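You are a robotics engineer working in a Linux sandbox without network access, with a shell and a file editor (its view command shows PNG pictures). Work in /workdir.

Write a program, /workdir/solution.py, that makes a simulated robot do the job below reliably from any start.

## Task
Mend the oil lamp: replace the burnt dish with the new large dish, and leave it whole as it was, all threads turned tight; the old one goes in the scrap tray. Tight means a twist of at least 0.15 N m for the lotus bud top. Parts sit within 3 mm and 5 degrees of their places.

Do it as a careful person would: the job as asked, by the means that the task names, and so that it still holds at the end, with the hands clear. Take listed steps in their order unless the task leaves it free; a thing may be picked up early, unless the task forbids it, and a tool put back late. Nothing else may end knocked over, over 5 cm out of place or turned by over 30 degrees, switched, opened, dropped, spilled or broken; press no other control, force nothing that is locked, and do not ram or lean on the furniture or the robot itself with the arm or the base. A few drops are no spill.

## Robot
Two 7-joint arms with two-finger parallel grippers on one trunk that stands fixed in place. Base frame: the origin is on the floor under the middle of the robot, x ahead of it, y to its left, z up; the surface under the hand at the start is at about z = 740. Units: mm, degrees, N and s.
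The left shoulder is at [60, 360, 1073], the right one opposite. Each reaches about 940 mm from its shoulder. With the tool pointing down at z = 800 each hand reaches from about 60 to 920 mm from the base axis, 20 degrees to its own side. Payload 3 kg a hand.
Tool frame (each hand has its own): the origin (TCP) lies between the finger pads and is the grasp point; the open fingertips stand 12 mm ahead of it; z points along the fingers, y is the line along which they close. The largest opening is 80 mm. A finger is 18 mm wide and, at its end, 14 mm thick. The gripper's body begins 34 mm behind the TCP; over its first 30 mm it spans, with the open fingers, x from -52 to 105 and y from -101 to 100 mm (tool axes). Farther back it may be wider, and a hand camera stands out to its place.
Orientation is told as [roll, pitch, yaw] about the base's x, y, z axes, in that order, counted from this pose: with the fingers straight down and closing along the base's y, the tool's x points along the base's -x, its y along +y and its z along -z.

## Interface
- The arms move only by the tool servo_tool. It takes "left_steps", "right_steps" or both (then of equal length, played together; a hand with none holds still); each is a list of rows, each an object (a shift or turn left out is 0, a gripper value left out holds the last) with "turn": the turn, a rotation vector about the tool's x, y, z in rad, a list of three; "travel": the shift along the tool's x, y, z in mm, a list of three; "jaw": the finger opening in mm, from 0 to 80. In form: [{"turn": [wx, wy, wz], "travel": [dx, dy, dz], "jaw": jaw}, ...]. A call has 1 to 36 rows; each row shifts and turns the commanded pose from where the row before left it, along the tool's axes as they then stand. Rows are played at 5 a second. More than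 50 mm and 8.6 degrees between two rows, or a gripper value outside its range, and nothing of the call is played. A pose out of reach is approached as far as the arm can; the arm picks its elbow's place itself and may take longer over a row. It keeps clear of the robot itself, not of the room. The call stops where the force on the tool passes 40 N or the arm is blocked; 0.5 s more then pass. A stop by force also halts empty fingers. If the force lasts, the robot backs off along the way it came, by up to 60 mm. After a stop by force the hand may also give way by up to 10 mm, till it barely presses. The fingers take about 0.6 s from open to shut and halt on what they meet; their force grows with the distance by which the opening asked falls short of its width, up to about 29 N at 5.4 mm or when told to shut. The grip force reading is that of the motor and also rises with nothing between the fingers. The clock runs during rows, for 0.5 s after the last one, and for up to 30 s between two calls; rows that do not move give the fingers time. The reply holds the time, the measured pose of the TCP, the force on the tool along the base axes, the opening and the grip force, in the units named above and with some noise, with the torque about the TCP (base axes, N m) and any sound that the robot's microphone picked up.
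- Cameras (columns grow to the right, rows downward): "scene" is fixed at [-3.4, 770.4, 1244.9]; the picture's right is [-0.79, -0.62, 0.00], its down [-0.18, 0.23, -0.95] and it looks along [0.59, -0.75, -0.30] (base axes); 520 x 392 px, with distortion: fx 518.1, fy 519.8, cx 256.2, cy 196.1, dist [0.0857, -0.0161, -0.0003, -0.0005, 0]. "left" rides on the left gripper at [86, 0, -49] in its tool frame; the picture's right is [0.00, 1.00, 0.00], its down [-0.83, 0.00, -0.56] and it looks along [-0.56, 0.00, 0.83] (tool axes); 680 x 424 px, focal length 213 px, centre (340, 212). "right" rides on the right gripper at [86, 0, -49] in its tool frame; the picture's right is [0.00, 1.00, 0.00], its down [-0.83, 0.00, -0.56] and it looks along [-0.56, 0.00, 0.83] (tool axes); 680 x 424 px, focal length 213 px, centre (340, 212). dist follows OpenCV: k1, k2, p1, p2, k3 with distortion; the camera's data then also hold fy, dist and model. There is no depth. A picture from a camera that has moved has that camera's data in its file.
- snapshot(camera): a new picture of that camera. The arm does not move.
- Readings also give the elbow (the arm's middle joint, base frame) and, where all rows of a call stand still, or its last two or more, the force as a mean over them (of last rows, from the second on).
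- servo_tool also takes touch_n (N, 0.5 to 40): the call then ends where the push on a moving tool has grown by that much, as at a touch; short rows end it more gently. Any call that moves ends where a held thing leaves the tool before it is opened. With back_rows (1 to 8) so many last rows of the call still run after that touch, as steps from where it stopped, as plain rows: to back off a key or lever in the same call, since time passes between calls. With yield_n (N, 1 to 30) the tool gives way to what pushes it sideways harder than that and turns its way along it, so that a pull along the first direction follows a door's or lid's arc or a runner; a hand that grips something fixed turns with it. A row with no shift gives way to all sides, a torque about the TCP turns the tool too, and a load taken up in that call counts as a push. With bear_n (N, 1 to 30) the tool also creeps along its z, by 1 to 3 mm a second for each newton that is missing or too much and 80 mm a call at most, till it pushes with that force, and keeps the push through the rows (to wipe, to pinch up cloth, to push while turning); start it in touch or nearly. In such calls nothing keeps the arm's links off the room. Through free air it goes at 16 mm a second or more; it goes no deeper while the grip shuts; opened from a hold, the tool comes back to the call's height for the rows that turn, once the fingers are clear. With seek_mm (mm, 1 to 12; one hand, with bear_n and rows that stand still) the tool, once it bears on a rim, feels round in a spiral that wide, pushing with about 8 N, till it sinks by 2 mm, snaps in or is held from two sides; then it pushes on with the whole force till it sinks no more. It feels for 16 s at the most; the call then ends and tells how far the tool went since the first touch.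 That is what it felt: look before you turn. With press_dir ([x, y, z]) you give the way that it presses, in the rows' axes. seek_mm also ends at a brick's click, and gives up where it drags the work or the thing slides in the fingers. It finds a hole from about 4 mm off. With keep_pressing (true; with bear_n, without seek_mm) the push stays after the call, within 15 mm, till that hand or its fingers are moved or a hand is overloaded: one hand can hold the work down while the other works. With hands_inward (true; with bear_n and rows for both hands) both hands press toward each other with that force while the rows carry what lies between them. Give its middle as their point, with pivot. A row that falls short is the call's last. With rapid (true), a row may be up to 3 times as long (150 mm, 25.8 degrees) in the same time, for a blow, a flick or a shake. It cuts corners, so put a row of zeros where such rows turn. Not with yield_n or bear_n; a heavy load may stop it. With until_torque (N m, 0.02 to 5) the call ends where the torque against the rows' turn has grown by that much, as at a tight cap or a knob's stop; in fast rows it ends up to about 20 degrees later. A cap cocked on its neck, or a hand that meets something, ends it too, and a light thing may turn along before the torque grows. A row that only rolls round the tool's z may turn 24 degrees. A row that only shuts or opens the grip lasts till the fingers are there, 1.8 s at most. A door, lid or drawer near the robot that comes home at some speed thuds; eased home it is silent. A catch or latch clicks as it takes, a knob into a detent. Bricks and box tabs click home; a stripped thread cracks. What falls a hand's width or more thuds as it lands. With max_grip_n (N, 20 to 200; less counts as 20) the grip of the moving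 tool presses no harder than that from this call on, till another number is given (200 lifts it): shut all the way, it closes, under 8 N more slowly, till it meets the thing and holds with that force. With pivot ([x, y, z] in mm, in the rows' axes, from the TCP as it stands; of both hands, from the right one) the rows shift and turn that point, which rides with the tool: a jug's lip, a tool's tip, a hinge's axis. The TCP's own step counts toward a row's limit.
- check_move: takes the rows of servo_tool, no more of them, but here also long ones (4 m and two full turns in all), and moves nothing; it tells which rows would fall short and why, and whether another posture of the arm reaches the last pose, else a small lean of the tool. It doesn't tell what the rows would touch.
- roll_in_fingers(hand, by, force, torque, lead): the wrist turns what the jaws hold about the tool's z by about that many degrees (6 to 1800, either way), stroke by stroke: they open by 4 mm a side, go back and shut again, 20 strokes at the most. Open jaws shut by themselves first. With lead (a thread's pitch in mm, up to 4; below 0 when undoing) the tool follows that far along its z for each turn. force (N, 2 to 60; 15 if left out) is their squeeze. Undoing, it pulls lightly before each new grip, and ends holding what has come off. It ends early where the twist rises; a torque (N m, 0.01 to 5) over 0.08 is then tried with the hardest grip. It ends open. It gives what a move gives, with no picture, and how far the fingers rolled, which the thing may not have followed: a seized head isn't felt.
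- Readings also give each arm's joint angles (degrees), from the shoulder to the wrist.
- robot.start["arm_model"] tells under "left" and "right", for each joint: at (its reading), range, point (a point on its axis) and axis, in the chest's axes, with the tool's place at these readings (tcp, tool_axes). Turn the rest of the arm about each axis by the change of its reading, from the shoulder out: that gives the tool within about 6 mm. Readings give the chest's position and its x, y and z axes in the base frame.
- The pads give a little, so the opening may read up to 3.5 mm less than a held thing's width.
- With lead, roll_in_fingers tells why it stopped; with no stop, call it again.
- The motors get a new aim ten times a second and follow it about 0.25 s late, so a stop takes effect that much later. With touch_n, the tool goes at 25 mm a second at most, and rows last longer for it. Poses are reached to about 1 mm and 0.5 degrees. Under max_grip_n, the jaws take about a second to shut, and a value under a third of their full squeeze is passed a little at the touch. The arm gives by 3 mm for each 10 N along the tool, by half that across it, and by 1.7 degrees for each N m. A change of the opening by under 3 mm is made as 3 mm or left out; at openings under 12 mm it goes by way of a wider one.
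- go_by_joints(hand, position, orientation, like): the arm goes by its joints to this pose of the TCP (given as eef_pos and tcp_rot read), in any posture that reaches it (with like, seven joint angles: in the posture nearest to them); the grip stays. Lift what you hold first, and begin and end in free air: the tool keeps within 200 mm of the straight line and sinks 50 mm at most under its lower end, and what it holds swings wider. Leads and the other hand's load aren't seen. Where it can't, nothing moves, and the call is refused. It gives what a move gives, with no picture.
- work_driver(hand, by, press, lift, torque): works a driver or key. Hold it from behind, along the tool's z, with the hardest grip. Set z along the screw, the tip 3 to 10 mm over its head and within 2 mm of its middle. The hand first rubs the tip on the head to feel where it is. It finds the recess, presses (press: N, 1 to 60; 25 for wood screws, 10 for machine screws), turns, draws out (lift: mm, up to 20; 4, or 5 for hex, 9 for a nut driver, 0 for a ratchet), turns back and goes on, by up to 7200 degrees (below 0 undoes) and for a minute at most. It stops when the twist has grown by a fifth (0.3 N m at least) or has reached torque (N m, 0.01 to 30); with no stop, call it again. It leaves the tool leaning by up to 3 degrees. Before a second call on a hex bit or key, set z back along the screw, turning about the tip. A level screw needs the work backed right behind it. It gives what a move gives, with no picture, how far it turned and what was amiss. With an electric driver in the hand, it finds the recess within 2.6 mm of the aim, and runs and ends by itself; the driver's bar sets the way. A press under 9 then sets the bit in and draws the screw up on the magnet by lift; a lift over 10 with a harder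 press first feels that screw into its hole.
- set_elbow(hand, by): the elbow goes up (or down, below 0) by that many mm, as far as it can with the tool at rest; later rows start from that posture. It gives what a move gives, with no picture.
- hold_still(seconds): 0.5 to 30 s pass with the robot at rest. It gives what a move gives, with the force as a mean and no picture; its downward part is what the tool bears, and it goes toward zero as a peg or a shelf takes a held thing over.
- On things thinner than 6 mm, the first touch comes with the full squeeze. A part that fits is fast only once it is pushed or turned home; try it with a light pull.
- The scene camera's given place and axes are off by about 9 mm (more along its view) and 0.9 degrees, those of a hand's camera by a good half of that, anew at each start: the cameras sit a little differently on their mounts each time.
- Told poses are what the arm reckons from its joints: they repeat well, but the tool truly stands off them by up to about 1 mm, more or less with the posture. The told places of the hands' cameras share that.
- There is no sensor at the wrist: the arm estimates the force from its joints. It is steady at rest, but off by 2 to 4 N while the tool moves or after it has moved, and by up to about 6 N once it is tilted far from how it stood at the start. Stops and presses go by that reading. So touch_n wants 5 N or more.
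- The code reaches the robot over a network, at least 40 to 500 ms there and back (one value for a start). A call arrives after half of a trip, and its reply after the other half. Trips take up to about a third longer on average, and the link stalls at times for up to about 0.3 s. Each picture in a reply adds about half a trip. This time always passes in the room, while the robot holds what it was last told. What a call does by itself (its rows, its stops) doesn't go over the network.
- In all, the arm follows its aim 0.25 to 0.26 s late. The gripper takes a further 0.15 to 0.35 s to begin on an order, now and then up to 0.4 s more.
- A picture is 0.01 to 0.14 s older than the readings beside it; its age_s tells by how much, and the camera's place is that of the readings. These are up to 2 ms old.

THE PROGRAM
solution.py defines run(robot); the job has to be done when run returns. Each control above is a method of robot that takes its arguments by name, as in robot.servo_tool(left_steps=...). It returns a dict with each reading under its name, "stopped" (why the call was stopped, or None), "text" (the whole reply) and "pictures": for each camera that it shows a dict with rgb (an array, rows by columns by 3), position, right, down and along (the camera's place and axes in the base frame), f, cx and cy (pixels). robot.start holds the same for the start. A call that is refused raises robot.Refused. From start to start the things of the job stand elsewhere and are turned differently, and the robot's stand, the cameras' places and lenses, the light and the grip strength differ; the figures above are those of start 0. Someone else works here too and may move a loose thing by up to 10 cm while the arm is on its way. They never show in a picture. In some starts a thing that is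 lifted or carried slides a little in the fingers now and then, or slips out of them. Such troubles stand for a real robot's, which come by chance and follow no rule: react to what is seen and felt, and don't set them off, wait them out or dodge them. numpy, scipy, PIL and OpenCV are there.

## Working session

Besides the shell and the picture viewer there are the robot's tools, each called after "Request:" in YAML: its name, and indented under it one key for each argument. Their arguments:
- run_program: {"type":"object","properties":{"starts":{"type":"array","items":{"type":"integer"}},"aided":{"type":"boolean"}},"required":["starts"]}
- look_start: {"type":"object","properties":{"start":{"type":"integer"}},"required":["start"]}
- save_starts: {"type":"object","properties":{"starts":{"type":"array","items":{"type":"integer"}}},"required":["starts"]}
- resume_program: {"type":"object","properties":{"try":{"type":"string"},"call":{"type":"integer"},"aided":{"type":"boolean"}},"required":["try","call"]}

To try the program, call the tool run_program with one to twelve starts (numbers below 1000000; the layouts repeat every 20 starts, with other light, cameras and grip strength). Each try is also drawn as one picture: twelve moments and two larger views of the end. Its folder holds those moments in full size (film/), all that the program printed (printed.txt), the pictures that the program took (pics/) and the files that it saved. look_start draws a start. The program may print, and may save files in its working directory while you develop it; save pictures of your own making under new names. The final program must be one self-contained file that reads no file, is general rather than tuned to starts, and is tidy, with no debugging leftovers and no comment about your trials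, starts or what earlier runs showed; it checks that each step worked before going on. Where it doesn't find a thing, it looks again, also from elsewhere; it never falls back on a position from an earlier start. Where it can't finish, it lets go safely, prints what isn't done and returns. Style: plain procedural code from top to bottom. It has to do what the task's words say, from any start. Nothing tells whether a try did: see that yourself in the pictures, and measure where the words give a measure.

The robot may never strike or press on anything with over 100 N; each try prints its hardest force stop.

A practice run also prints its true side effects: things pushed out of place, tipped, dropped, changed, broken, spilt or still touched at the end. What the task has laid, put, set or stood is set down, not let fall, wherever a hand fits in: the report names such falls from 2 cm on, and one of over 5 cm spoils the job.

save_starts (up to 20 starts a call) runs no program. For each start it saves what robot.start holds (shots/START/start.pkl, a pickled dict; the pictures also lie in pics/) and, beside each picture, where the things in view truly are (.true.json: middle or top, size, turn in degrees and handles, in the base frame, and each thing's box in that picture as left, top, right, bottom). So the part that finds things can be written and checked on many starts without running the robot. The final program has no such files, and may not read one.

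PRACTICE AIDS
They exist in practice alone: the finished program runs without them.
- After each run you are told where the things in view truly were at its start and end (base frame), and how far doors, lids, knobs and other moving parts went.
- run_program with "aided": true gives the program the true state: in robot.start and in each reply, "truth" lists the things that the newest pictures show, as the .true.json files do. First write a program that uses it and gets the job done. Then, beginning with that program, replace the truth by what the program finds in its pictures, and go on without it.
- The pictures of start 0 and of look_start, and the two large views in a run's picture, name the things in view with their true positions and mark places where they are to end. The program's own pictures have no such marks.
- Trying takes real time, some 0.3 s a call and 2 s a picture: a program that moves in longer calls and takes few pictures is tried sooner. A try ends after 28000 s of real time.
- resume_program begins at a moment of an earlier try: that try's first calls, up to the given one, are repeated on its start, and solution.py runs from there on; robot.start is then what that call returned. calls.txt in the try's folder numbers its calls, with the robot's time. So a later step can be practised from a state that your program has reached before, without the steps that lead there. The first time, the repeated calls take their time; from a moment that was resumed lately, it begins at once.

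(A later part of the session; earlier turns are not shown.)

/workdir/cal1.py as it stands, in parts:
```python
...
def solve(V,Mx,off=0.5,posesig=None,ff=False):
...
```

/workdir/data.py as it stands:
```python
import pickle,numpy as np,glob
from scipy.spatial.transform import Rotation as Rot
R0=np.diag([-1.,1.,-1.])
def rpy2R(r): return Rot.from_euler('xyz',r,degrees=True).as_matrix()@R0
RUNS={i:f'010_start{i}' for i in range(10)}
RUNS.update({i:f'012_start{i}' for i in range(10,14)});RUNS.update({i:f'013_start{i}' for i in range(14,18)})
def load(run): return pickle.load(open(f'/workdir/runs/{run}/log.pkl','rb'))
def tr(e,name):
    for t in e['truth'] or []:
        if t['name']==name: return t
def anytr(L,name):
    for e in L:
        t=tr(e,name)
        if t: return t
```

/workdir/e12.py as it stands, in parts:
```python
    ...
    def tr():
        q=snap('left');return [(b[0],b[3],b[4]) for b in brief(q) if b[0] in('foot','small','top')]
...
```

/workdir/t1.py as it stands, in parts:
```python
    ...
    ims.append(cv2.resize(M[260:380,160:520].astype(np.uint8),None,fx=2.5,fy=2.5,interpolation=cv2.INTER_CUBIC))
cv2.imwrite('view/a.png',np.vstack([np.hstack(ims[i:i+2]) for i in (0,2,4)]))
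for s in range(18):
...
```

```bash
cd /workdir; cat > cal2.py <<'E'
from data import *
from scipy.optimize import least_squares
out=pickle.load(open('cal1.pkl','rb'))
L=load(RUNS[0]);e=L[0]
p=np.array(e['S']['left_eef_pos']);R=rpy2R(e['S']['left_tcp_rot']);pc=e['pic']
T0=R.T@(pc['position']-p);C0=R.T@np.column_stack([pc['right'],pc['down'],pc['along']]);print(T0,C0)
def proj(x,pt):
    t=T0+C0@x[:3];C=C0@Rot.from_rotvec(np.radians(x[3:6])).as_matrix()
    q=(pt-t)@C;return 212.9*q[:,:2]/q[:,2:]+[339.5,211.5]
def pts(m): return np.array([[m[0],-m[1]+m[3],m[2]],[m[0],m[1]+m[3],m[2]]])
for idx in(1,2,4):
    def res(z):
        m=z[:4];d=z[4:].reshape(18,6);o=[]
        for s in range(18):
            x=out[s][idx][:6]+d[s]
            o+= [(proj(x,pts(m))-out[s][3][:,:2]).ravel()/0.15,d[s,:3]/1.0,d[s,3:]/0.12]
        return np.concatenate(o)
    r=least_squares(res,np.r_[0,45,0,0,np.zeros(108)])
    d=r.x[4:].reshape(18,6);print(idx,r.x[:4].round(2),d.std(0).round(2),d.mean(0).round(2),r.cost)
    X=np.array([out[s][idx][:6] for s in range(18)])+d
    print(' mean mount',X.mean(0).round(2),X.std(0).round(2))
    A=[]
    for s in range(18):
        t=T0+C0@X[s,:3];C=C0@Rot.from_rotvec(np.radians(X[s,3:6])).as_matrix();q=(pts(r.x[:4])-t)@C
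        A.append(out[s][3][:,2]*(q[:,2]/212.9)**2)
    print(np.round(np.mean(A,1)))
E
python cal2.py
```

```text
[ 86.40056654  -0.24920302 -48.5       ] [[-5.45330194e-04 -8.26599439e-01 -5.62801761e-01]
 [ 1.00000057e+00 -1.04268904e-03  5.17726911e-04]
 [-1.00000000e-03 -5.62800000e-01  8.26600000e-01]]
1 [ 1.82 44.48  1.68 -0.07] [0.43 0.45 1.12 0.02 0.04 0.07] [-0.   -0.   -0.    0.   -0.03 -0.07] 24.094678399422413
 mean mount [-0.94 -0.08 -1.1   0.09  0.01 -0.02] [2.93 1.9  5.22 0.33 0.35 0.35]
[334. 338. 339. 329. 335. 352. 348. 353. 339. 325. 336. 346. 336. 347.
 325. 322. 339. 347.]
2 [ 8.22 40.94 -2.08 -0.39] [0.73 1.03 1.23 0.03 0.05 0.08] [ 0.   -0.   -0.    0.   -0.02 -0.04] 36.1128345181238
 mean mount [-1.21  0.14 -0.67  0.14  0.03 -0.04] [2.65 1.73 4.81 0.39 0.34 0.37]
[283. 287. 287. 279. 283. 298. 295. 299. 287. 276. 284. 293. 285. 294.
 276. 273. 287. 294.]
4 [13.86 38.5  -6.05 -0.38] [0.67 0.91 1.81 0.03 0.06 0.11] [ 0.   -0.   -0.    0.   -0.01 -0.03] 52.96003560421576
 mean mount [-1.09 -0.05 -2.16  0.11  0.   -0.03] [2.56 1.62 4.54 0.35 0.33 0.37]
[250. 253. 254. 247. 251. 264. 261. 264. 254. 244. 251. 259. 252. 260.
 244. 241. 254. 260.]
```

```bash
cd /workdir; cat > t2.py <<'E'
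from data import *
import cv2
rows=[]
for run,i,box in [('008_start0',3,(200,60,480,340)),('008_start0',21,(200,60,480,340)),('010_start6',10,(220,10,500,290)),('010_start9',10,(220,10,500,290))]:
    im=load(run)[i]['pic']['rgb'].astype(np.float32)[box[1]:box[3],box[0]:box[2]]
    l=np.log(cv2.GaussianBlur(im,(0,0),0.8)+8)
    a=l[...,0]-l[...,1];b=l[...,1]-l[...,2]
    n=lambda v,k:np.repeat(np.clip(128+(v-np.median(v))*k,0,255)[...,None],3,2)
    rows.append(np.hstack([im[...,::-1],n(a,700),n(b,400),n(b-a,350)]))
cv2.imwrite('view/a.png',cv2.resize(np.vstack(rows).astype(np.uint8),None,fx=1.4,fy=1.4,interpolation=cv2.INTER_CUBIC))
E
python t2.py
```

```text
(no output)
```

View /workdir/view/a.png

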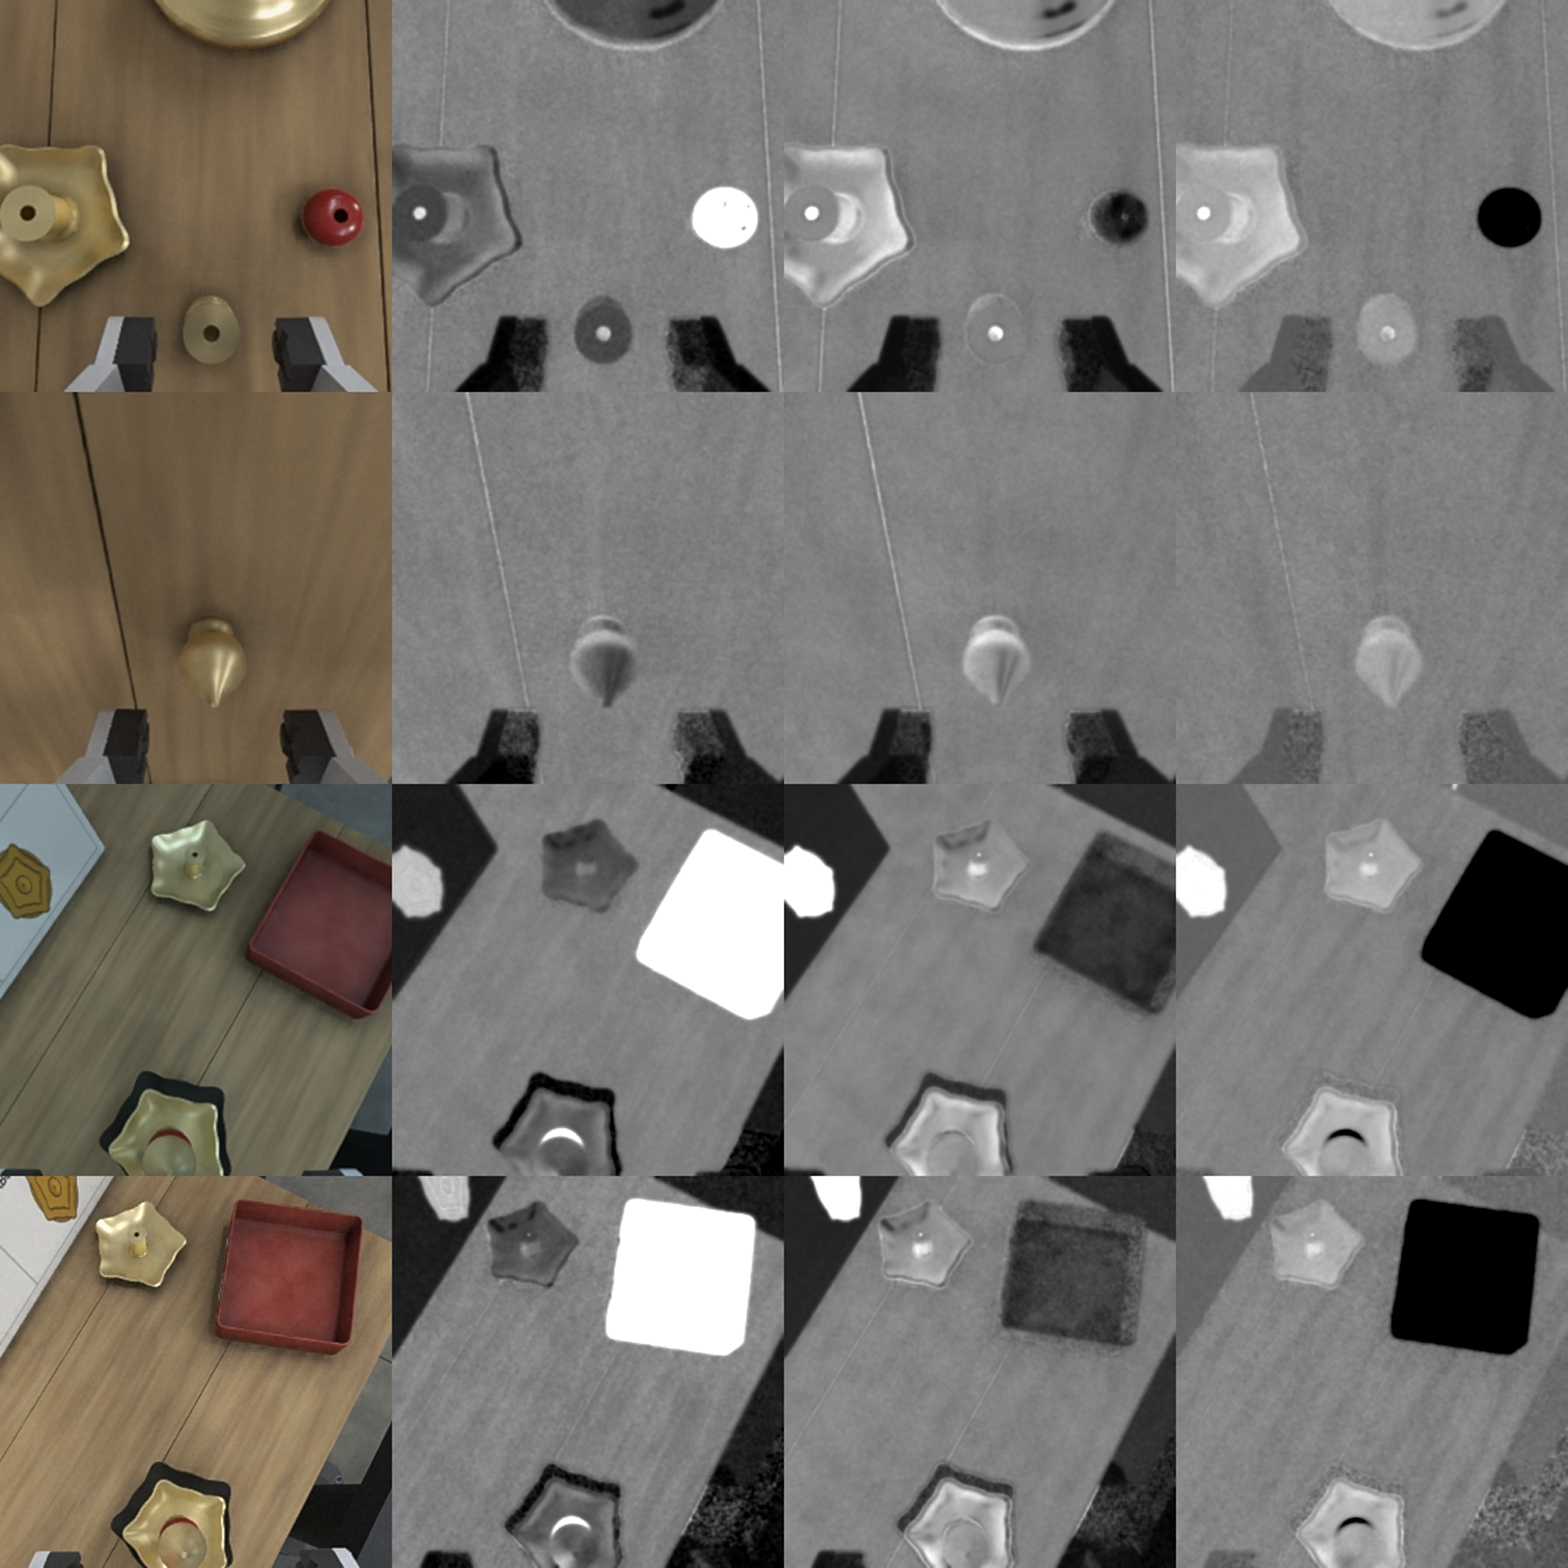

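```bash
cd /workdir; cat > kin.py <<'E'
from data import *
import math
AM=pickle.load(open('/workdir/shots/0/start.pkl','rb'))['arm_model']['left']
AX=np.array(AM['axis']);AX/=np.linalg.norm(AX,axis=1)[:,None];PT=np.array(AM['point'])+[0,0,1073];Q0=np.radians(AM['at']);LIM=np.radians(AM['range'])
TCP=np.array(AM['tcp'])+[0,0,1073];TA=np.array(AM['tool_axes']).T
def rodr(a,t):
    K=np.array([[0,-a[2],a[1]],[a[2],0,-a[0]],[-a[1],a[0],0]]);return np.eye(3)+math.sin(t)*K+(1-math.cos(t))*K@K
def fk(q):
    R=np.eye(3);t=np.zeros(3);P=[];A=[]
    for i in range(7):
        P.append(R@PT[i]+t);A.append(R@AX[i]);Ri=rodr(AX[i],q[i]-Q0[i]);t=t+R@(PT[i]-Ri@PT[i]);R=R@Ri
    return R@TCP+t,R@TA,np.array(P),np.array(A)
def tilted(az,th):
    a,t=np.radians([az,th]); u=np.array([np.cos(a),np.sin(a),0]); up=np.array([0,0,1.])
    z=u*np.sin(t)-up*np.cos(t); x=u*np.cos(t)+up*np.sin(t)
    return np.column_stack([x,np.cross(z,x),z])
def ik(q,p,R,n=40,k=0.3):
    q=q.copy()
    for it in range(n):
        pp,RR,P,A=fk(q)
        e=np.r_[(p-pp)/300,Rot.from_matrix(R@RR.T).as_rotvec()]
        J=np.vstack([np.cross(A,pp-P).T/300,A.T])
        Ji=J.T@np.linalg.inv(J@J.T+1e-3*np.eye(6))
        g=np.zeros(7);g[2]=-q[2]*0.3
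        lo=q-LIM[:,0];hi=LIM[:,1]-q
        g+=np.clip(0.35-lo,0,None)*2-np.clip(0.35-hi,0,None)*2
        dq=Ji@e+(np.eye(7)-np.linalg.pinv(J)@J)@g*k*(it<n-5)
        q=np.clip(q+dq*min(1,0.3/np.abs(dq).max()),LIM[:,0],LIM[:,1])
    pp,RR,P,A=fk(q)
    err=np.linalg.norm(p-pp)+100*np.linalg.norm(Rot.from_matrix(R@RR.T).as_rotvec())
    return q,err,np.degrees(np.minimum(q-LIM[:,0],LIM[:,1]-q)),P
if __name__=='__main__':
    for p in [(380,130,831),(380,130,960),(542,201,831),(687,270,831),(592,-35,831),(371,-100,770),(371,-200,770),(521,-100,770),(577,-20,766),(706,-85,766),(592,-196,766),(450,330,760)]:
        p=np.array(p,float);rho=math.degrees(math.atan2(p[1]-360,p[0]-60));o=[]
        for az in (-60,-40,-20,0,20,40,60,90,220,240,260,280,300,320):
            q=np.radians([-rho,10,0,120,0,50,np.clip(az-180-rho,-200,110)])
            q,*_=ik(q,p+[0,0,100],tilted(az,0),15);q,*_=ik(q,p+[0,0,60],tilted(az,20),10)
            q,err,m,P=ik(q,p,tilted(az,40))
            o.append(f'{az}:'+('--' if err>2 else f'{m.min():.0f}(j{m.argmin()+1},{np.degrees(q[2]):.0f})'))
        print(p,int(rho),' '.join(o))
E
python kin.py
```

```text
[380. 130. 831.] -35 -60:-- -40:-- -20:-- 0:18(j4,7) 20:19(j4,5) 40:23(j4,4) 60:28(j4,3) 90:38(j4,2) 220:31(j4,-3) 240:25(j4,-3) 260:20(j4,-3) 280:18(j4,2) 300:19(j4,3) 320:--
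[380. 130. 960.] -35 -60:1(j4,-64) -40:-- -20:-- 0:9(j4,17) 20:13(j4,7) 40:19(j4,6) 60:27(j4,5) 90:39(j4,3) 220:31(j4,-4) 240:23(j4,-5) 260:15(j4,-3) 280:11(j4,3) 300:10(j4,8) 320:16(j4,32)
[542. 201. 831.] -18 -60:18(j6,38) -40:0(j6,18) -20:-- 0:24(j5,-4) 20:37(j4,-4) 40:38(j4,-3) 60:43(j4,-2) 90:54(j4,-1) 220:59(j4,0) 240:51(j4,1) 260:44(j4,2) 280:38(j4,1) 300:37(j4,0) 320:31(j5,-2)
[687. 270. 831.] -8 -60:3(j7,68) -40:23(j7,37) -20:10(j6,12) 0:9(j6,-13) 20:20(j6,-48) 40:58(j6,-12) 60:63(j4,-7) 90:58(j2,-3) 220:47(j2,1) 240:54(j2,2) 260:59(j2,4) 280:64(j2,4) 300:59(j4,2) 320:54(j6,-3)
[592. -35. 831.] -36 -60:20(j6,26) -40:12(j6,5) -20:16(j6,-28) 0:39(j6,-34) 20:63(j2,-10) 40:59(j2,-6) 60:54(j2,-4) 90:43(j2,-2) 220:52(j2,3) 240:58(j2,5) 260:60(j7,4) 280:57(j7,-1) 300:48(j6,-5) 320:38(j6,-16)
[ 371. -100.  770.] -55 -60:-- -40:-- -20:14(j6,-49) 0:50(j4,-16) 20:54(j4,-8) 40:61(j2,-5) 60:57(j2,-3) 90:51(j2,-1) 220:56(j4,7) 240:51(j4,6) 260:49(j4,1) 280:33(j5,-6) 300:12(j5,-29) 320:15(j5,-49)
[ 371. -200.  770.] -60 -60:4(j6,-1) -40:11(j6,-28) -20:29(j6,-47) 0:56(j2,-15) 20:53(j2,-8) 40:49(j2,-5) 60:43(j2,-3) 90:32(j2,-1) 220:54(j2,8) 240:57(j2,6) 260:57(j6,0) 280:40(j5,-8) 300:19(j5,-24) 320:22(j5,-34)
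[ 521. -100.  770.] -44 -60:9(j6,12) -40:6(j6,-6) -20:15(j6,-34) 0:38(j6,-40) 20:55(j2,-13) 40:51(j2,-7) 60:46(j2,-4) 90:35(j2,-2) 220:49(j2,6) 240:53(j2,7) 260:56(j2,5) 280:55(j6,-1) 300:37(j5,-9) 320:21(j5,-26)
[577. -20. 766.] -36 -60:11(j6,18) -40:4(j6,5) -20:8(j6,-21) 0:23(j6,-46) 20:55(j2,-20) 40:54(j2,-9) 60:49(j2,-6) 90:40(j2,-3) 220:47(j2,5) 240:52(j2,8) 260:56(j2,7) 280:58(j2,2) 300:46(j5,-6) 320:22(j5,-19)
[706. -85. 766.] -34 -60:18(j7,36) -40:21(j7,7) -20:27(j6,-20) 0:36(j2,-25) 20:37(j2,-13) 40:30(j2,-7) 60:-- 90:-- 220:-- 240:22(j2,5) 260:34(j2,5) 280:39(j2,-0) 300:33(j7,-6) 320:15(j7,-11)
[ 592. -196.  766.] -46 -60:22(j7,17) -40:22(j6,-9) -20:32(j6,-30) 0:40(j2,-18) 20:37(j2,-9) 40:27(j2,-5) 60:-- 90:-- 220:19(j2,4) 240:34(j2,6) 260:40(j2,3) 280:41(j7,-4) 300:31(j7,-8) 320:0(j7,-20)
[450. 330. 760.] -4 -60:-- -40:-- -20:-- 0:-- 20:18(j5,0) 40:24(j4,-2) 60:26(j4,-2) 90:32(j4,-1) 220:42(j4,-0) 240:37(j4,-0) 260:32(j4,1) 280:28(j4,1) 300:25(j4,2) 320:23(j4,2)
```

```bash
cd /workdir; mkdir -p src; cat > src/v.py <<'E'
import itertools
import math

import cv2
import numpy as np
from scipy.optimize import least_squares
from scipy.spatial.transform import Rotation as Rot

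TABLE = 740.0
UP = np.array([0.0, 0.0, 1.0])
BRASS, RED, BLACK, STEEL = (255, 0, 0), (0, 255, 0), (0, 0, 255), (0, 0, 0)
SHAPES = {
    "foot": (BRASS, [(0, 56), (4, 56), (8, 51), (20, 37), (32, 20), (38, 13)], None),
    "rod": (STEEL, [(0, 3), (142, 3)], None),
    "stem": (BRASS, [(0, 12), (7, 12), (8, 10), (17, 16), (27, 10), (31, 12)], None),
    "burnt": (BLACK, [(0, 14), (3, 30), (13, 46), (13, 12), (28, 12)], (15, 54.5, 5.5, 1.5, 0.5)),
    "large": (BRASS, [(0, 14), (3, 30), (13, 46), (13, 12), (28, 12)], (15, 54.5, 5.5, 1.5, 0.5)),
    "spool": (BRASS, [(0, 12), (4, 12), (8, 8), (13, 12), (18, 8), (22, 12), (26, 12)], None),
    "small": (BRASS, [(0, 12), (3, 20), (14, 31), (14, 12), (28, 12)], (16, 37, 3.7, 1.0, 0.3)),
    "bead": (RED, [(0, 8), (2, 11.5), (5, 13.7), (9, 14.5), (13, 13.7), (16, 11.5), (18, 8)], None),
    "top": (BRASS, [(0, 11), (4, 11), (7, 8), (11, 11), (15, 13.5), (19, 14), (23, 12.5), (30, 7), (40, 0.5)], None),
}
ROUND = np.linspace(0, 2 * np.pi, 60, endpoint=False)
EYE = {"shift": np.zeros(3), "turn": np.eye(3), "wood": None}


def spin(degrees):
    return Rot.from_euler("z", degrees, degrees=True).as_matrix()


def chroma(rgb):
    logs = np.log(cv2.GaussianBlur(rgb.astype(np.float32), (0, 0), 0.7) + 8)
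    return logs[..., 0] - logs[..., 1], logs[..., 1] - logs[..., 2], np.exp(logs.mean(axis=2)) - 8


def project(view, points):
    local = (points - view["at"]) @ view["axes"]
    return view["f"] * local[..., :2] / np.maximum(local[..., 2:], 5) + view["centre"]


def make_view(picture, tcp, axes, gap):
    told = np.column_stack([picture["right"], picture["down"], picture["along"]])
    view = {"at": picture["position"] + told @ EYE["shift"], "axes": told @ EYE["turn"], "f": picture["f"],
            "centre": np.array([picture["cx"], picture["cy"]]) - 0.5, "rgb": picture["rgb"]}
    a, b, light = chroma(picture["rgb"])
    a0, b0, light0 = EYE["wood"]
    for width in (0.07, 0.04):
        near = np.hypot(a - a0, 0.6 * (b - b0)) < width
        if near.sum() > 5000:
            a0, b0, light0 = np.median(a[near]), np.median(b[near]), np.median(light[near])
    a, b, light = a - a0, b - b0, light / light0
    grey = np.clip(-(0.21 * a + 0.33 * b) / 0.09, 0, 1)
    red = np.clip((a - 0.1) / 0.4, 0, 1)
    brass = np.clip((0.6 * b - a - 0.025) / 0.06, 0, 1) * np.clip(light / 0.2 - 1, 0, 1) * np.clip(2 - 2 * grey + (light > 1.7), 0, 1)
    view["colours"] = np.dstack([brass, red, np.clip((0.75 - light) / 0.3, 0, 1) * grey * (1 - red)])
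    view["wood"] = (np.abs(0.6 * b - a) < 0.05) & (grey < 0.6)
    view["paper"] = (grey > 0.9) & (light > 1.05)
    view["seen"] = np.ones(a.shape, np.uint8)
    for side in (-1, 1):
        corners = [(x * w, side * (gap / 2 + y), z) for x in (-1, 1)
                   for w, y, z in ((9.5, -1, 13), (9.5, 14, 13), (9.5, -1, -10), (12, 4, -40), (12, 34, -40))]
        cv2.fillConvexPoly(view["seen"], cv2.convexHull(project(view, tcp + corners @ axes.T).round().astype(np.int32)), 0)
    body = [(x, y, z) for x, z in ((-18, -36), (19, -36), (32, -55)) for y in (-101, 101)]
    cv2.fillConvexPoly(view["seen"], cv2.convexHull(project(view, tcp + body @ axes.T).round().astype(np.int32)), 0)
    view["seen"] = cv2.erode(view["seen"], np.ones((5, 5), np.uint8), borderValue=0)
    return view


def outlines(view, stack, place, axes):
    polygons = []
    for name, lift in stack:
        colour, profile, rim = SHAPES[name]
        z, r = np.array(profile, float).T[:, :, None]
        rings = np.stack([r * np.cos(ROUND), r * np.sin(ROUND), z + lift + 0 * ROUND], axis=2)
        rings = project(view, place + rings @ axes.T).astype(np.float32)
        polygons += [(colour, cv2.convexHull(rings[i:i + 2].reshape(-1, 2))[:, 0]) for i in range(len(rings) - 1)]
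        if rim:
            r = sum(c * np.cos(5 * k * ROUND) for k, c in enumerate(rim[1:]))
            edge = np.column_stack([r * np.cos(ROUND), r * np.sin(ROUND), rim[0] + lift + 0 * ROUND])
            polygons.append((colour, project(view, place + edge @ axes.T)))
    return polygons


def frame_of(view, polygons, margin):
    points = np.vstack([p for _, p in polygons])
    size = view["seen"].shape[::-1]
    low = np.clip(points.min(axis=0) - margin, 0, np.subtract(size, 8)).astype(int)
    high = np.clip(points.max(axis=0) + margin, low + 8, size).astype(int)
    return np.s_[low[1]:high[1], low[0]:high[0]]


def draw(polygons, frame):
    rows, cols = frame
    canvas = np.zeros((3 * (rows.stop - rows.start), 3 * (cols.stop - cols.start), 3), np.uint8)
    for colour, points in polygons:
        fine = ((points - (cols.start, rows.start)) * 3 + 1) * 16
        cv2.fillPoly(canvas, [fine.round().astype(np.int32)], colour, shift=4)
    return cv2.resize(canvas, None, fx=1 / 3, fy=1 / 3, interpolation=cv2.INTER_AREA).astype(np.float32) / 255


def edges(image, seen, blur):
    weight = seen.astype(np.float32)
    smooth = [cv2.GaussianBlur(image * weight[..., None], (0, 0), s) / (cv2.GaussianBlur(weight, (0, 0), s)[..., None] + 1e-3)
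              for s in (blur, 2.5 * blur)]
    return (smooth[0] - smooth[1])[seen > 0].ravel()


def shifted(place, axes, twist):
    return place + twist[:3], Rot.from_rotvec(twist[3:], degrees=True).as_matrix() @ axes


def fit(views, stack, place, axes, freedoms, blurs=(4, 2, 1)):
    score = 0.0
    for blur in blurs:
        frames = [frame_of(v, outlines(v, stack, place, axes), 5 * blur + 3) for v in views]

        def drawn(twist):
            pose = shifted(place, axes, twist)
            return np.concatenate([edges(draw(outlines(v, stack, *pose), f), v["seen"][f], blur) for v, f in zip(views, frames)])

        seen = np.concatenate([edges(v["colours"][f], v["seen"][f], blur) for v, f in zip(views, frames)])
        step = 0.7 * blur * min(np.linalg.norm(v["at"] - place) / v["f"] for v in views)
        for _ in range(4):
            model = drawn(np.zeros(6))
            slopes = np.column_stack([(drawn(step * f) - drawn(-step * f)) / 2 for f in freedoms])
            gain = max(model @ seen / (model @ model + 1e-6), 0.3)
            change = np.linalg.solve(slopes.T @ slopes + 1e-3 * np.eye(len(freedoms)), slopes.T @ (seen / gain - model))
            place, axes = shifted(place, axes, step * np.clip(change, -3, 3) @ freedoms)
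            if np.abs(change).max() < 0.1:
                break
        score = float(model @ seen / (model @ model + 1e-6))
    return place, axes, score
E
cat > dev.py <<'E'
from data import *
import cv2,sys
exec(open('/workdir/src/v.py').read())
CAL=pickle.load(open('/workdir/cal1.pkl','rb'))
from scipy.optimize import least_squares
NT=np.array([86.,0,-49]);NC=np.array([[0,-0.8266,-0.5628],[1,0,0],[0,-0.5628,0.8266]])
PAD=np.array([1.8,44.5,1.7])
def setcal(s,L=None):
    x0=CAL[s][1][:6];pd=CAL[s][3][:,:2]
    def res(x):
        q=(np.array([PAD*[1,-1,1],PAD])-(NT+NC@x[:3]))@(NC@Rot.from_rotvec(np.radians(x[3:])).as_matrix())
        return np.r_[((212.9*q[:,:2]/q[:,2:]+[339.5,211.5])-pd).ravel()/0.1,(x-x0)/[2,2,2,.1,.1,.1]]
    x=least_squares(res,x0).x
    EYE['shift']=x[:3];EYE['turn']=Rot.from_rotvec(np.radians(x[3:])).as_matrix()
    L=L or load(RUNS[s]);e=L[5]
    EYE['wood']=(0,0,100);v=mv(e)
    g=np.array([(x,y,740) for x in range(420,700,5) for y in range(-100,350,5)],float);uv=project(v,g).round().astype(int)
    ok=(uv[:,1]>=0)&(uv[:,1]<424);uv=uv[ok]
    EYE['wood']=tuple(np.median(c[uv[:,1],uv[:,0]]) for c in chroma(e['pic']['rgb']))
    return L
def mv(e):
    p=e['pic'];C=np.column_stack([p['right'],p['down'],p['along']]);R=C@NC.T
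    return make_view(p,p['position']-R@NT,R,e['S']['left_finger_gap'])
def show(v,stack,place,axes,sc=3,margin=12,both=False):
    P=outlines(v,stack,place,axes);f=frame_of(v,P,margin)
    im=cv2.resize(np.ascontiguousarray(v['rgb'][f][:,:,::-1]),None,fx=sc,fy=sc,interpolation=cv2.INTER_CUBIC)
    d=cv2.resize(draw(P,f),None,fx=sc,fy=sc,interpolation=cv2.INTER_LINEAR)
    c=cv2.resize((v['colours'][f]*200+55*(1-v['seen'][f][...,None]))[:,:,[2,0,1]].astype(np.uint8),None,fx=sc,fy=sc,interpolation=cv2.INTER_NEAREST)
    for k in range(3):
        cs,_=cv2.findContours((d[...,k]>.5).astype(np.uint8),cv2.RETR_LIST,cv2.CHAIN_APPROX_NONE)
        for q in cs:
            for u in q[::3,0]: im[u[1],u[0]]=(255,255,0); c[u[1],u[0]]=(255,255,255)
    return np.hstack([im,c]) if both else im
def sheet(ims,cols,out='/workdir/view/a.png',W=None):
    if W: ims=[cv2.resize(i,None,fx=min(W[0]/i.shape[1],W[1]/i.shape[0]),fy=min(W[0]/i.shape[1],W[1]/i.shape[0]),interpolation=cv2.INTER_AREA) for i in ims]
    H=max(i.shape[0] for i in ims);W=max(i.shape[1] for i in ims)
    ims=[cv2.copyMakeBorder(i,0,H-i.shape[0],0,W-i.shape[1],cv2.BORDER_CONSTANT) for i in ims]
    while len(ims)%cols: ims.append(np.zeros_like(ims[0]))
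    cv2.imwrite(out,np.vstack([np.hstack(ims[i:i+cols]) for i in range(0,len(ims),cols)]))
LAMP=[('foot',0),('rod',38),('stem',38),('burnt',69),('spool',97),('small',123),('bead',151),('top',169)]
XYW=np.eye(6)[[0,1,5]];XY=np.eye(6)[:2]
def taxis(t,off): 
    a=np.radians(t['yaw']-90);return np.array([t['centre'][0]-off*np.cos(a),t['centre'][1]-off*np.sin(a),740.]),spin(t['yaw']-90)
E
cat > t3.py <<'E'
from dev import *
import time
ims=[]
for s in (0,6,9,12):
    L=setcal(s);p,A=taxis(anytr(L,'oil lamp foot'),0)
    for e in [e for e in L if e['tag']=='lamp'][:2]:
        v=mv(e);t0=time.time();q,B,sc=fit([v],LAMP,p+[2,-2,0],A@spin(5),XYW)
        print(s,(q-p).round(1),round(Rot.from_matrix(B@A.T).as_rotvec(degrees=True)[2],1),round(sc,2),round(time.time()-t0,2),np.round(EYE['wood'],2))
        ims.append(show(v,LAMP,q,B,both=True))
sheet(ims,2)
E
python t3.py
```

```text
0 [-0.2 -0.4  0. ] 0.1 0.31 0.17 [ 0.17  0.27 98.5 ]
0 [ 0.5 -0.3  0. ] -0.2 0.36 0.12 [ 0.17  0.27 98.5 ]
6 [ 0.4 -0.8  0. ] 0.2 0.33 0.16 [3.000e-02 1.900e-01 9.091e+01]
6 [1.6 0.1 0. ] 0.1 0.51 0.15 [3.000e-02 1.900e-01 9.091e+01]
9 [ 0.5 -0.7  0. ] -1.7 0.35 0.17 [  0.15   0.26 120.39]
9 [ 1.2 -0.3  0. ] -0.2 0.41 0.14 [  0.15   0.26 120.39]
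12 [-0.2 -1.9  0. ] 0.5 0.49 0.12 [ 0.14  0.27 84.89]
12 [-0.4 -0.5  0. ] 0.3 0.35 0.16 [ 0.14  0.27 84.89]
```

View /workdir/view/a.png

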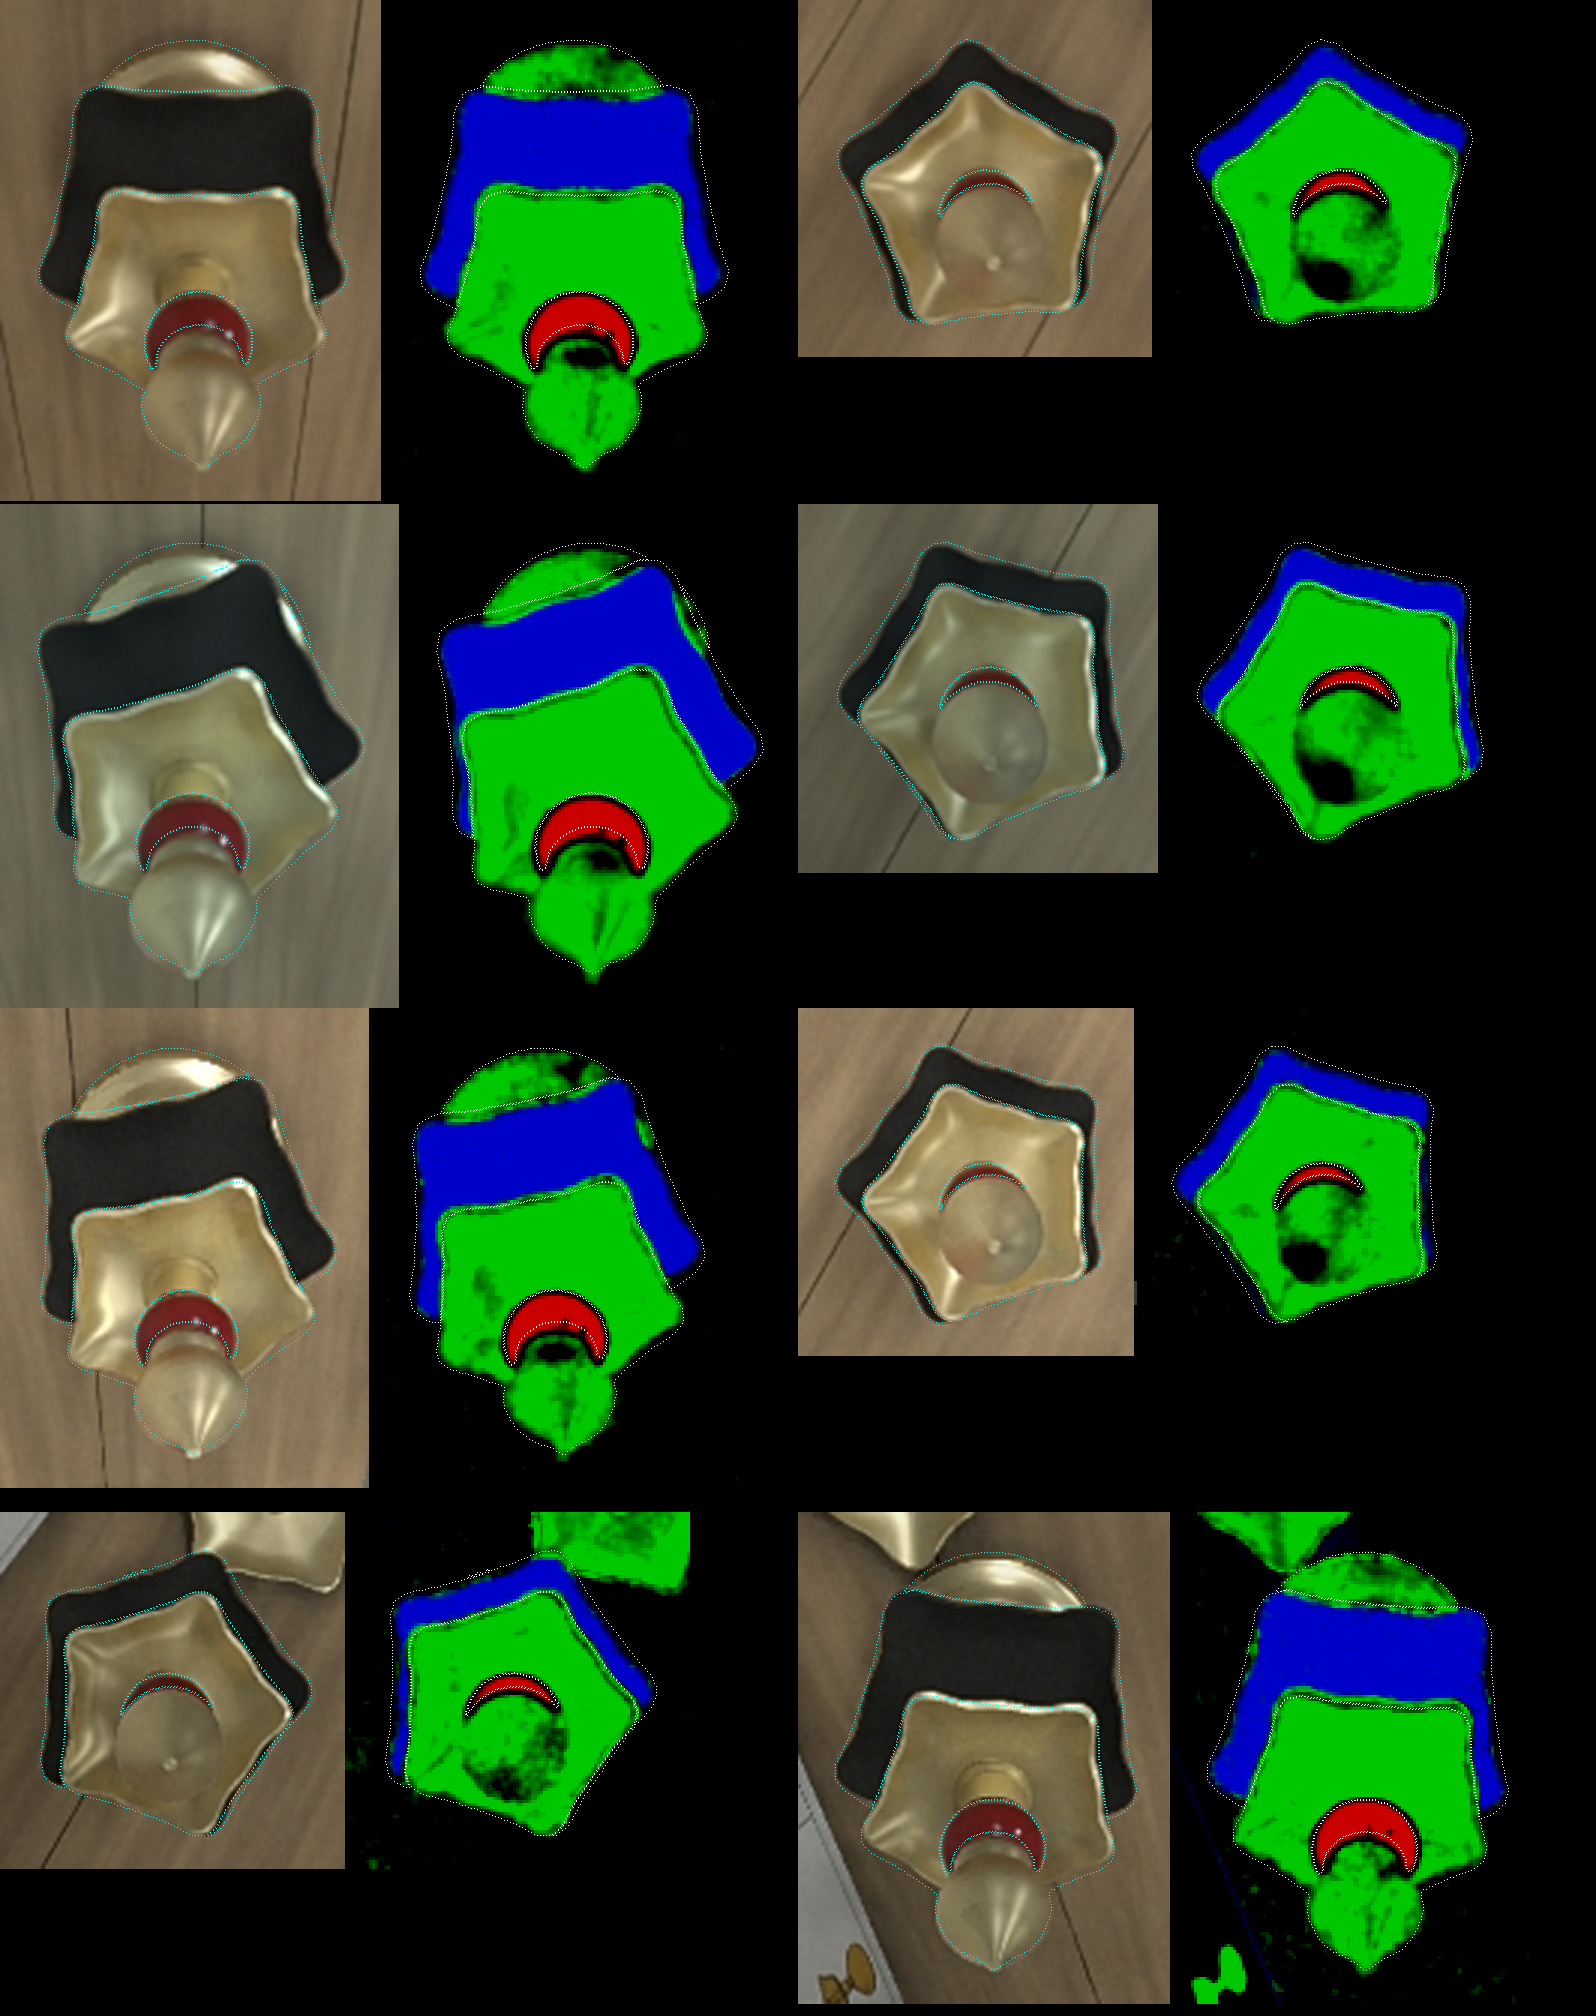

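```bash
cd /workdir; python - <<'E'
s=open('src/v.py').read()
old=s[s.index("    grey = np.clip(-(0.21"):s.index('    view["wood"] =')]
new='''    grey = np.clip(-(0.21 * a + 0.33 * b) / 0.08, 0, 1)
    red = np.clip((a - 0.1) / 0.4, 0, 1)
    black = np.clip((0.85 - light) / 0.5, 0, 1) * cv2.dilate(cv2.blur(grey * (light < 0.55) * (1 - red), (3, 3)), np.ones((7, 7))) * (1 - red)
    brass = np.clip((0.6 * b - a - 0.02) / 0.07, 0, 1) * np.clip(2 - 2 * grey + (light > 1.7), 0, 1) * (1 - black)
    view["colours"] = np.dstack([brass * np.clip(light / 0.15 - 1, 0, 1), red, black])
'''
s=s.replace(old,new).replace("np.exp(logs.mean(axis=2)) - 8","np.exp(logs).mean(axis=2) - 8")
open('src/v.py','w').write(s)
E
cat > t4.py <<'E'
from dev import *
import copy
# shape fit: data = list of (views, stack, place, axes)
def shapefit(D,setp,x0,steps,blur=1.5,iters=4,free=XYW):
    x=np.array(x0,float)
    for it in range(iters):
        setp(x);H=0;g=0
        for d in D:
            vs,st=d[0],d[1]
            d[2],d[3],sc=fit(vs,st,d[2],d[3],free,blurs=(blur,));d[4:]=[sc]
            fr=[frame_of(v,outlines(v,st,d[2],d[3]),10) for v in vs]
            def dr(x,tw=np.zeros(6)):
                setp(x);p=shifted(d[2],d[3],tw)
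                return np.concatenate([edges(draw(outlines(v,st,*p),f),v['seen'][f],blur) for v,f in zip(vs,fr)])
            ob=np.concatenate([edges(v['colours'][f],v['seen'][f],blur) for v,f in zip(vs,fr)])
            m=dr(x);J=np.column_stack([(dr(x+e)-dr(x-e))/2 for e in np.diag(steps)]);K=np.column_stack([(dr(x,.7*f)-dr(x,-.7*f))/2 for f in free]);setp(x)
            J=J-K@np.linalg.lstsq(K,J,rcond=1e-3)[0]
            H=H+J.T@J;g=g+J.T@(ob/max(sc,.5)-m)
        x=x+np.clip(np.linalg.solve(H+1e-3*np.trace(H)/len(x)*np.eye(len(x)),g),-2,2)*steps
        print(x.round(2),np.mean([d[4] for d in D]).round(3),flush=True)
    setp(x);return x
if __name__=='__main__':
    D=[]
    for s in (0,1,3,5,6,9,10,14):
        L=setcal(s);p,A=taxis(anytr(L,'oil lamp foot'),0)
        D.append([[mv(e) for e in L if e['tag']=='lamp'][:3],LAMP,p,A])
    def setp(x):
        for n in('burnt','large'): SHAPES[n]=(SHAPES[n][0],[(0,14),(3,30),(x[0]-2,44),(x[0]-2,12),(28,12)],tuple(x[:5]))
        SHAPES['small']=(BRASS,[(0,12),(3,20),(x[5]-2,30),(x[5]-2,12),(28,12)],tuple(x[5:10]))
        SHAPES['foot']=(BRASS,[(0,x[10]),(4,x[10]),(8,51),(20,37),(32,20),(38,13)],None)
    shapefit(D,setp,[15,54.5,5.5,1.5,.5,16,37,3.7,1,.3,56],np.r_[1,.6,.6,.6,.6,1,.5,.5,.5,.5,1])
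E
time python t4.py
```

```text
[13.   53.47  5.61  2.29  0.56 14.   37.32  3.89  1.44  0.27 55.18] 0.704
[11.56 53.36  5.65  2.46  0.59 12.   37.3   3.95  1.59  0.26 54.98] 0.787
[11.17 53.41  5.69  2.5   0.58 11.32 37.3   3.97  1.62  0.25 54.91] 0.804
[11.08 53.4   5.69  2.52  0.59 11.15 37.31  3.97  1.61  0.25 54.9 ] 0.804
real	0m7.214s
user	0m11.108s
sys	0m0.320s
```

```bash
cd /workdir; python - <<'E'
s=open('src/v.py').read()
import re
s=s.replace("[(0, 14), (3, 30), (13, 46), (13, 12), (28, 12)], (15, 54.5, 5.5, 1.5, 0.5)","[(0, 14), (3, 30), (9, 44), (9, 12), (28, 12)], (11, 53.4, 5.7, 2.5, 0.6)")
s=s.replace("[(0, 12), (3, 20), (14, 31), (14, 12), (28, 12)], (16, 37, 3.7, 1.0, 0.3)","[(0, 12), (3, 20), (9, 30), (9, 12), (28, 12)], (11, 37.3, 4.0, 1.6, 0.3)")
s=s.replace("[(0, 56), (4, 56), (8, 51)","[(0, 55), (4, 55), (8, 51)")
open('src/v.py','w').write(s)
E
cat > t5.py <<'E'
from t4 import *
setcal(0)
A4=load('004_start0');A5=load('005_start0');A8=load('008_start0')
def pl(e,n,z=740): t=tr(e,n);return np.array([t['centre'][0],t['centre'][1],z],float)
I=np.eye(3)
Dt=[[[mv(A4[i]) for i in(2,3)]+[mv(A8[21])],[('top',0)],pl(A4[3],'lotus bud top'),I]]
Db=[[[mv(A4[i]) for i in(10,11)]+[mv(A8[15]),mv(A8[3])],[('bead',0)],pl(A4[11],'red enamel bead'),I]]
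Ds=[[[mv(A5[i]) for i in(16,17)]+[mv(A8[3])],[('spool',0)],pl(A5[17],'lamp spool'),I]]
Dl=[]
for s in (10,12,13,14,15):
    L=setcal(s);p,A=taxis(anytr(L,'oil lamp foot'),0)
    Dl.append([[mv(e) for e in L if e['tag']=='lamp'][1:],LAMP,p,A])
zt=[0,3,6,9,12,15,18,22,26,31,40];zb=[0,2,5,9]
def setp(x):
    SHAPES['top']=(BRASS,list(zip(zt,list(x[:10])+[0.6])),None)
    b=list(zip(zb,x[10:14]));SHAPES['bead']=(RED,b+[(18-z,r) for z,r in b[2::-1]],None)
shapefit(Dt+Db+Dl,setp,[10,10,8,9,12,13.5,14,13,10,6, 8,11.5,13.7,14.5],np.ones(14)*.5,free=XY)
ims=[]
for d in Dt+Db+Ds+Dl[:1]:
    d[2],d[3],sc=fit(d[0],d[1],d[2],d[3],XY);print(d[2].round(1),round(sc,2))
    for v in d[0]: ims.append(show(v,d[1],d[2],d[3],both=True,sc=4))
sheet(ims,3,W=(640,360))
print(pl(A4[3],'lotus bud top'),pl(A4[11],'red enamel bead'),pl(A5[17],'lamp spool'))
E
time python t5.py
```

```text
[ 9.89 10.41  7.    8.   11.69 13.03 13.54 12.37  9.92  5.8   7.48 10.84
 13.86 14.63] 0.74
[ 9.83 10.44  7.    8.   11.56 12.6  13.32 12.19  9.73  5.84  7.12 10.42
 13.84 14.64] 0.752
[ 9.81 10.42  7.    8.   11.6  12.31 13.17 12.13  9.67  5.86  6.65 10.45
 13.83 14.64] 0.757
[ 9.8  10.41  7.    8.   11.54 12.12 13.11 12.12  9.65  5.89  6.24 10.46
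 13.83 14.66] 0.758
[428.8 330.1 740. ] 0.48
[499.1 349.5 740. ] 0.6
[559.4 400.1 740. ] 0.53
[652.4 254.  740. ] 0.69
[429. 330. 740.] [499. 350. 740.] [560. 400. 740.]
real	0m7.994s
user	0m11.085s
sys	0m0.380s
```

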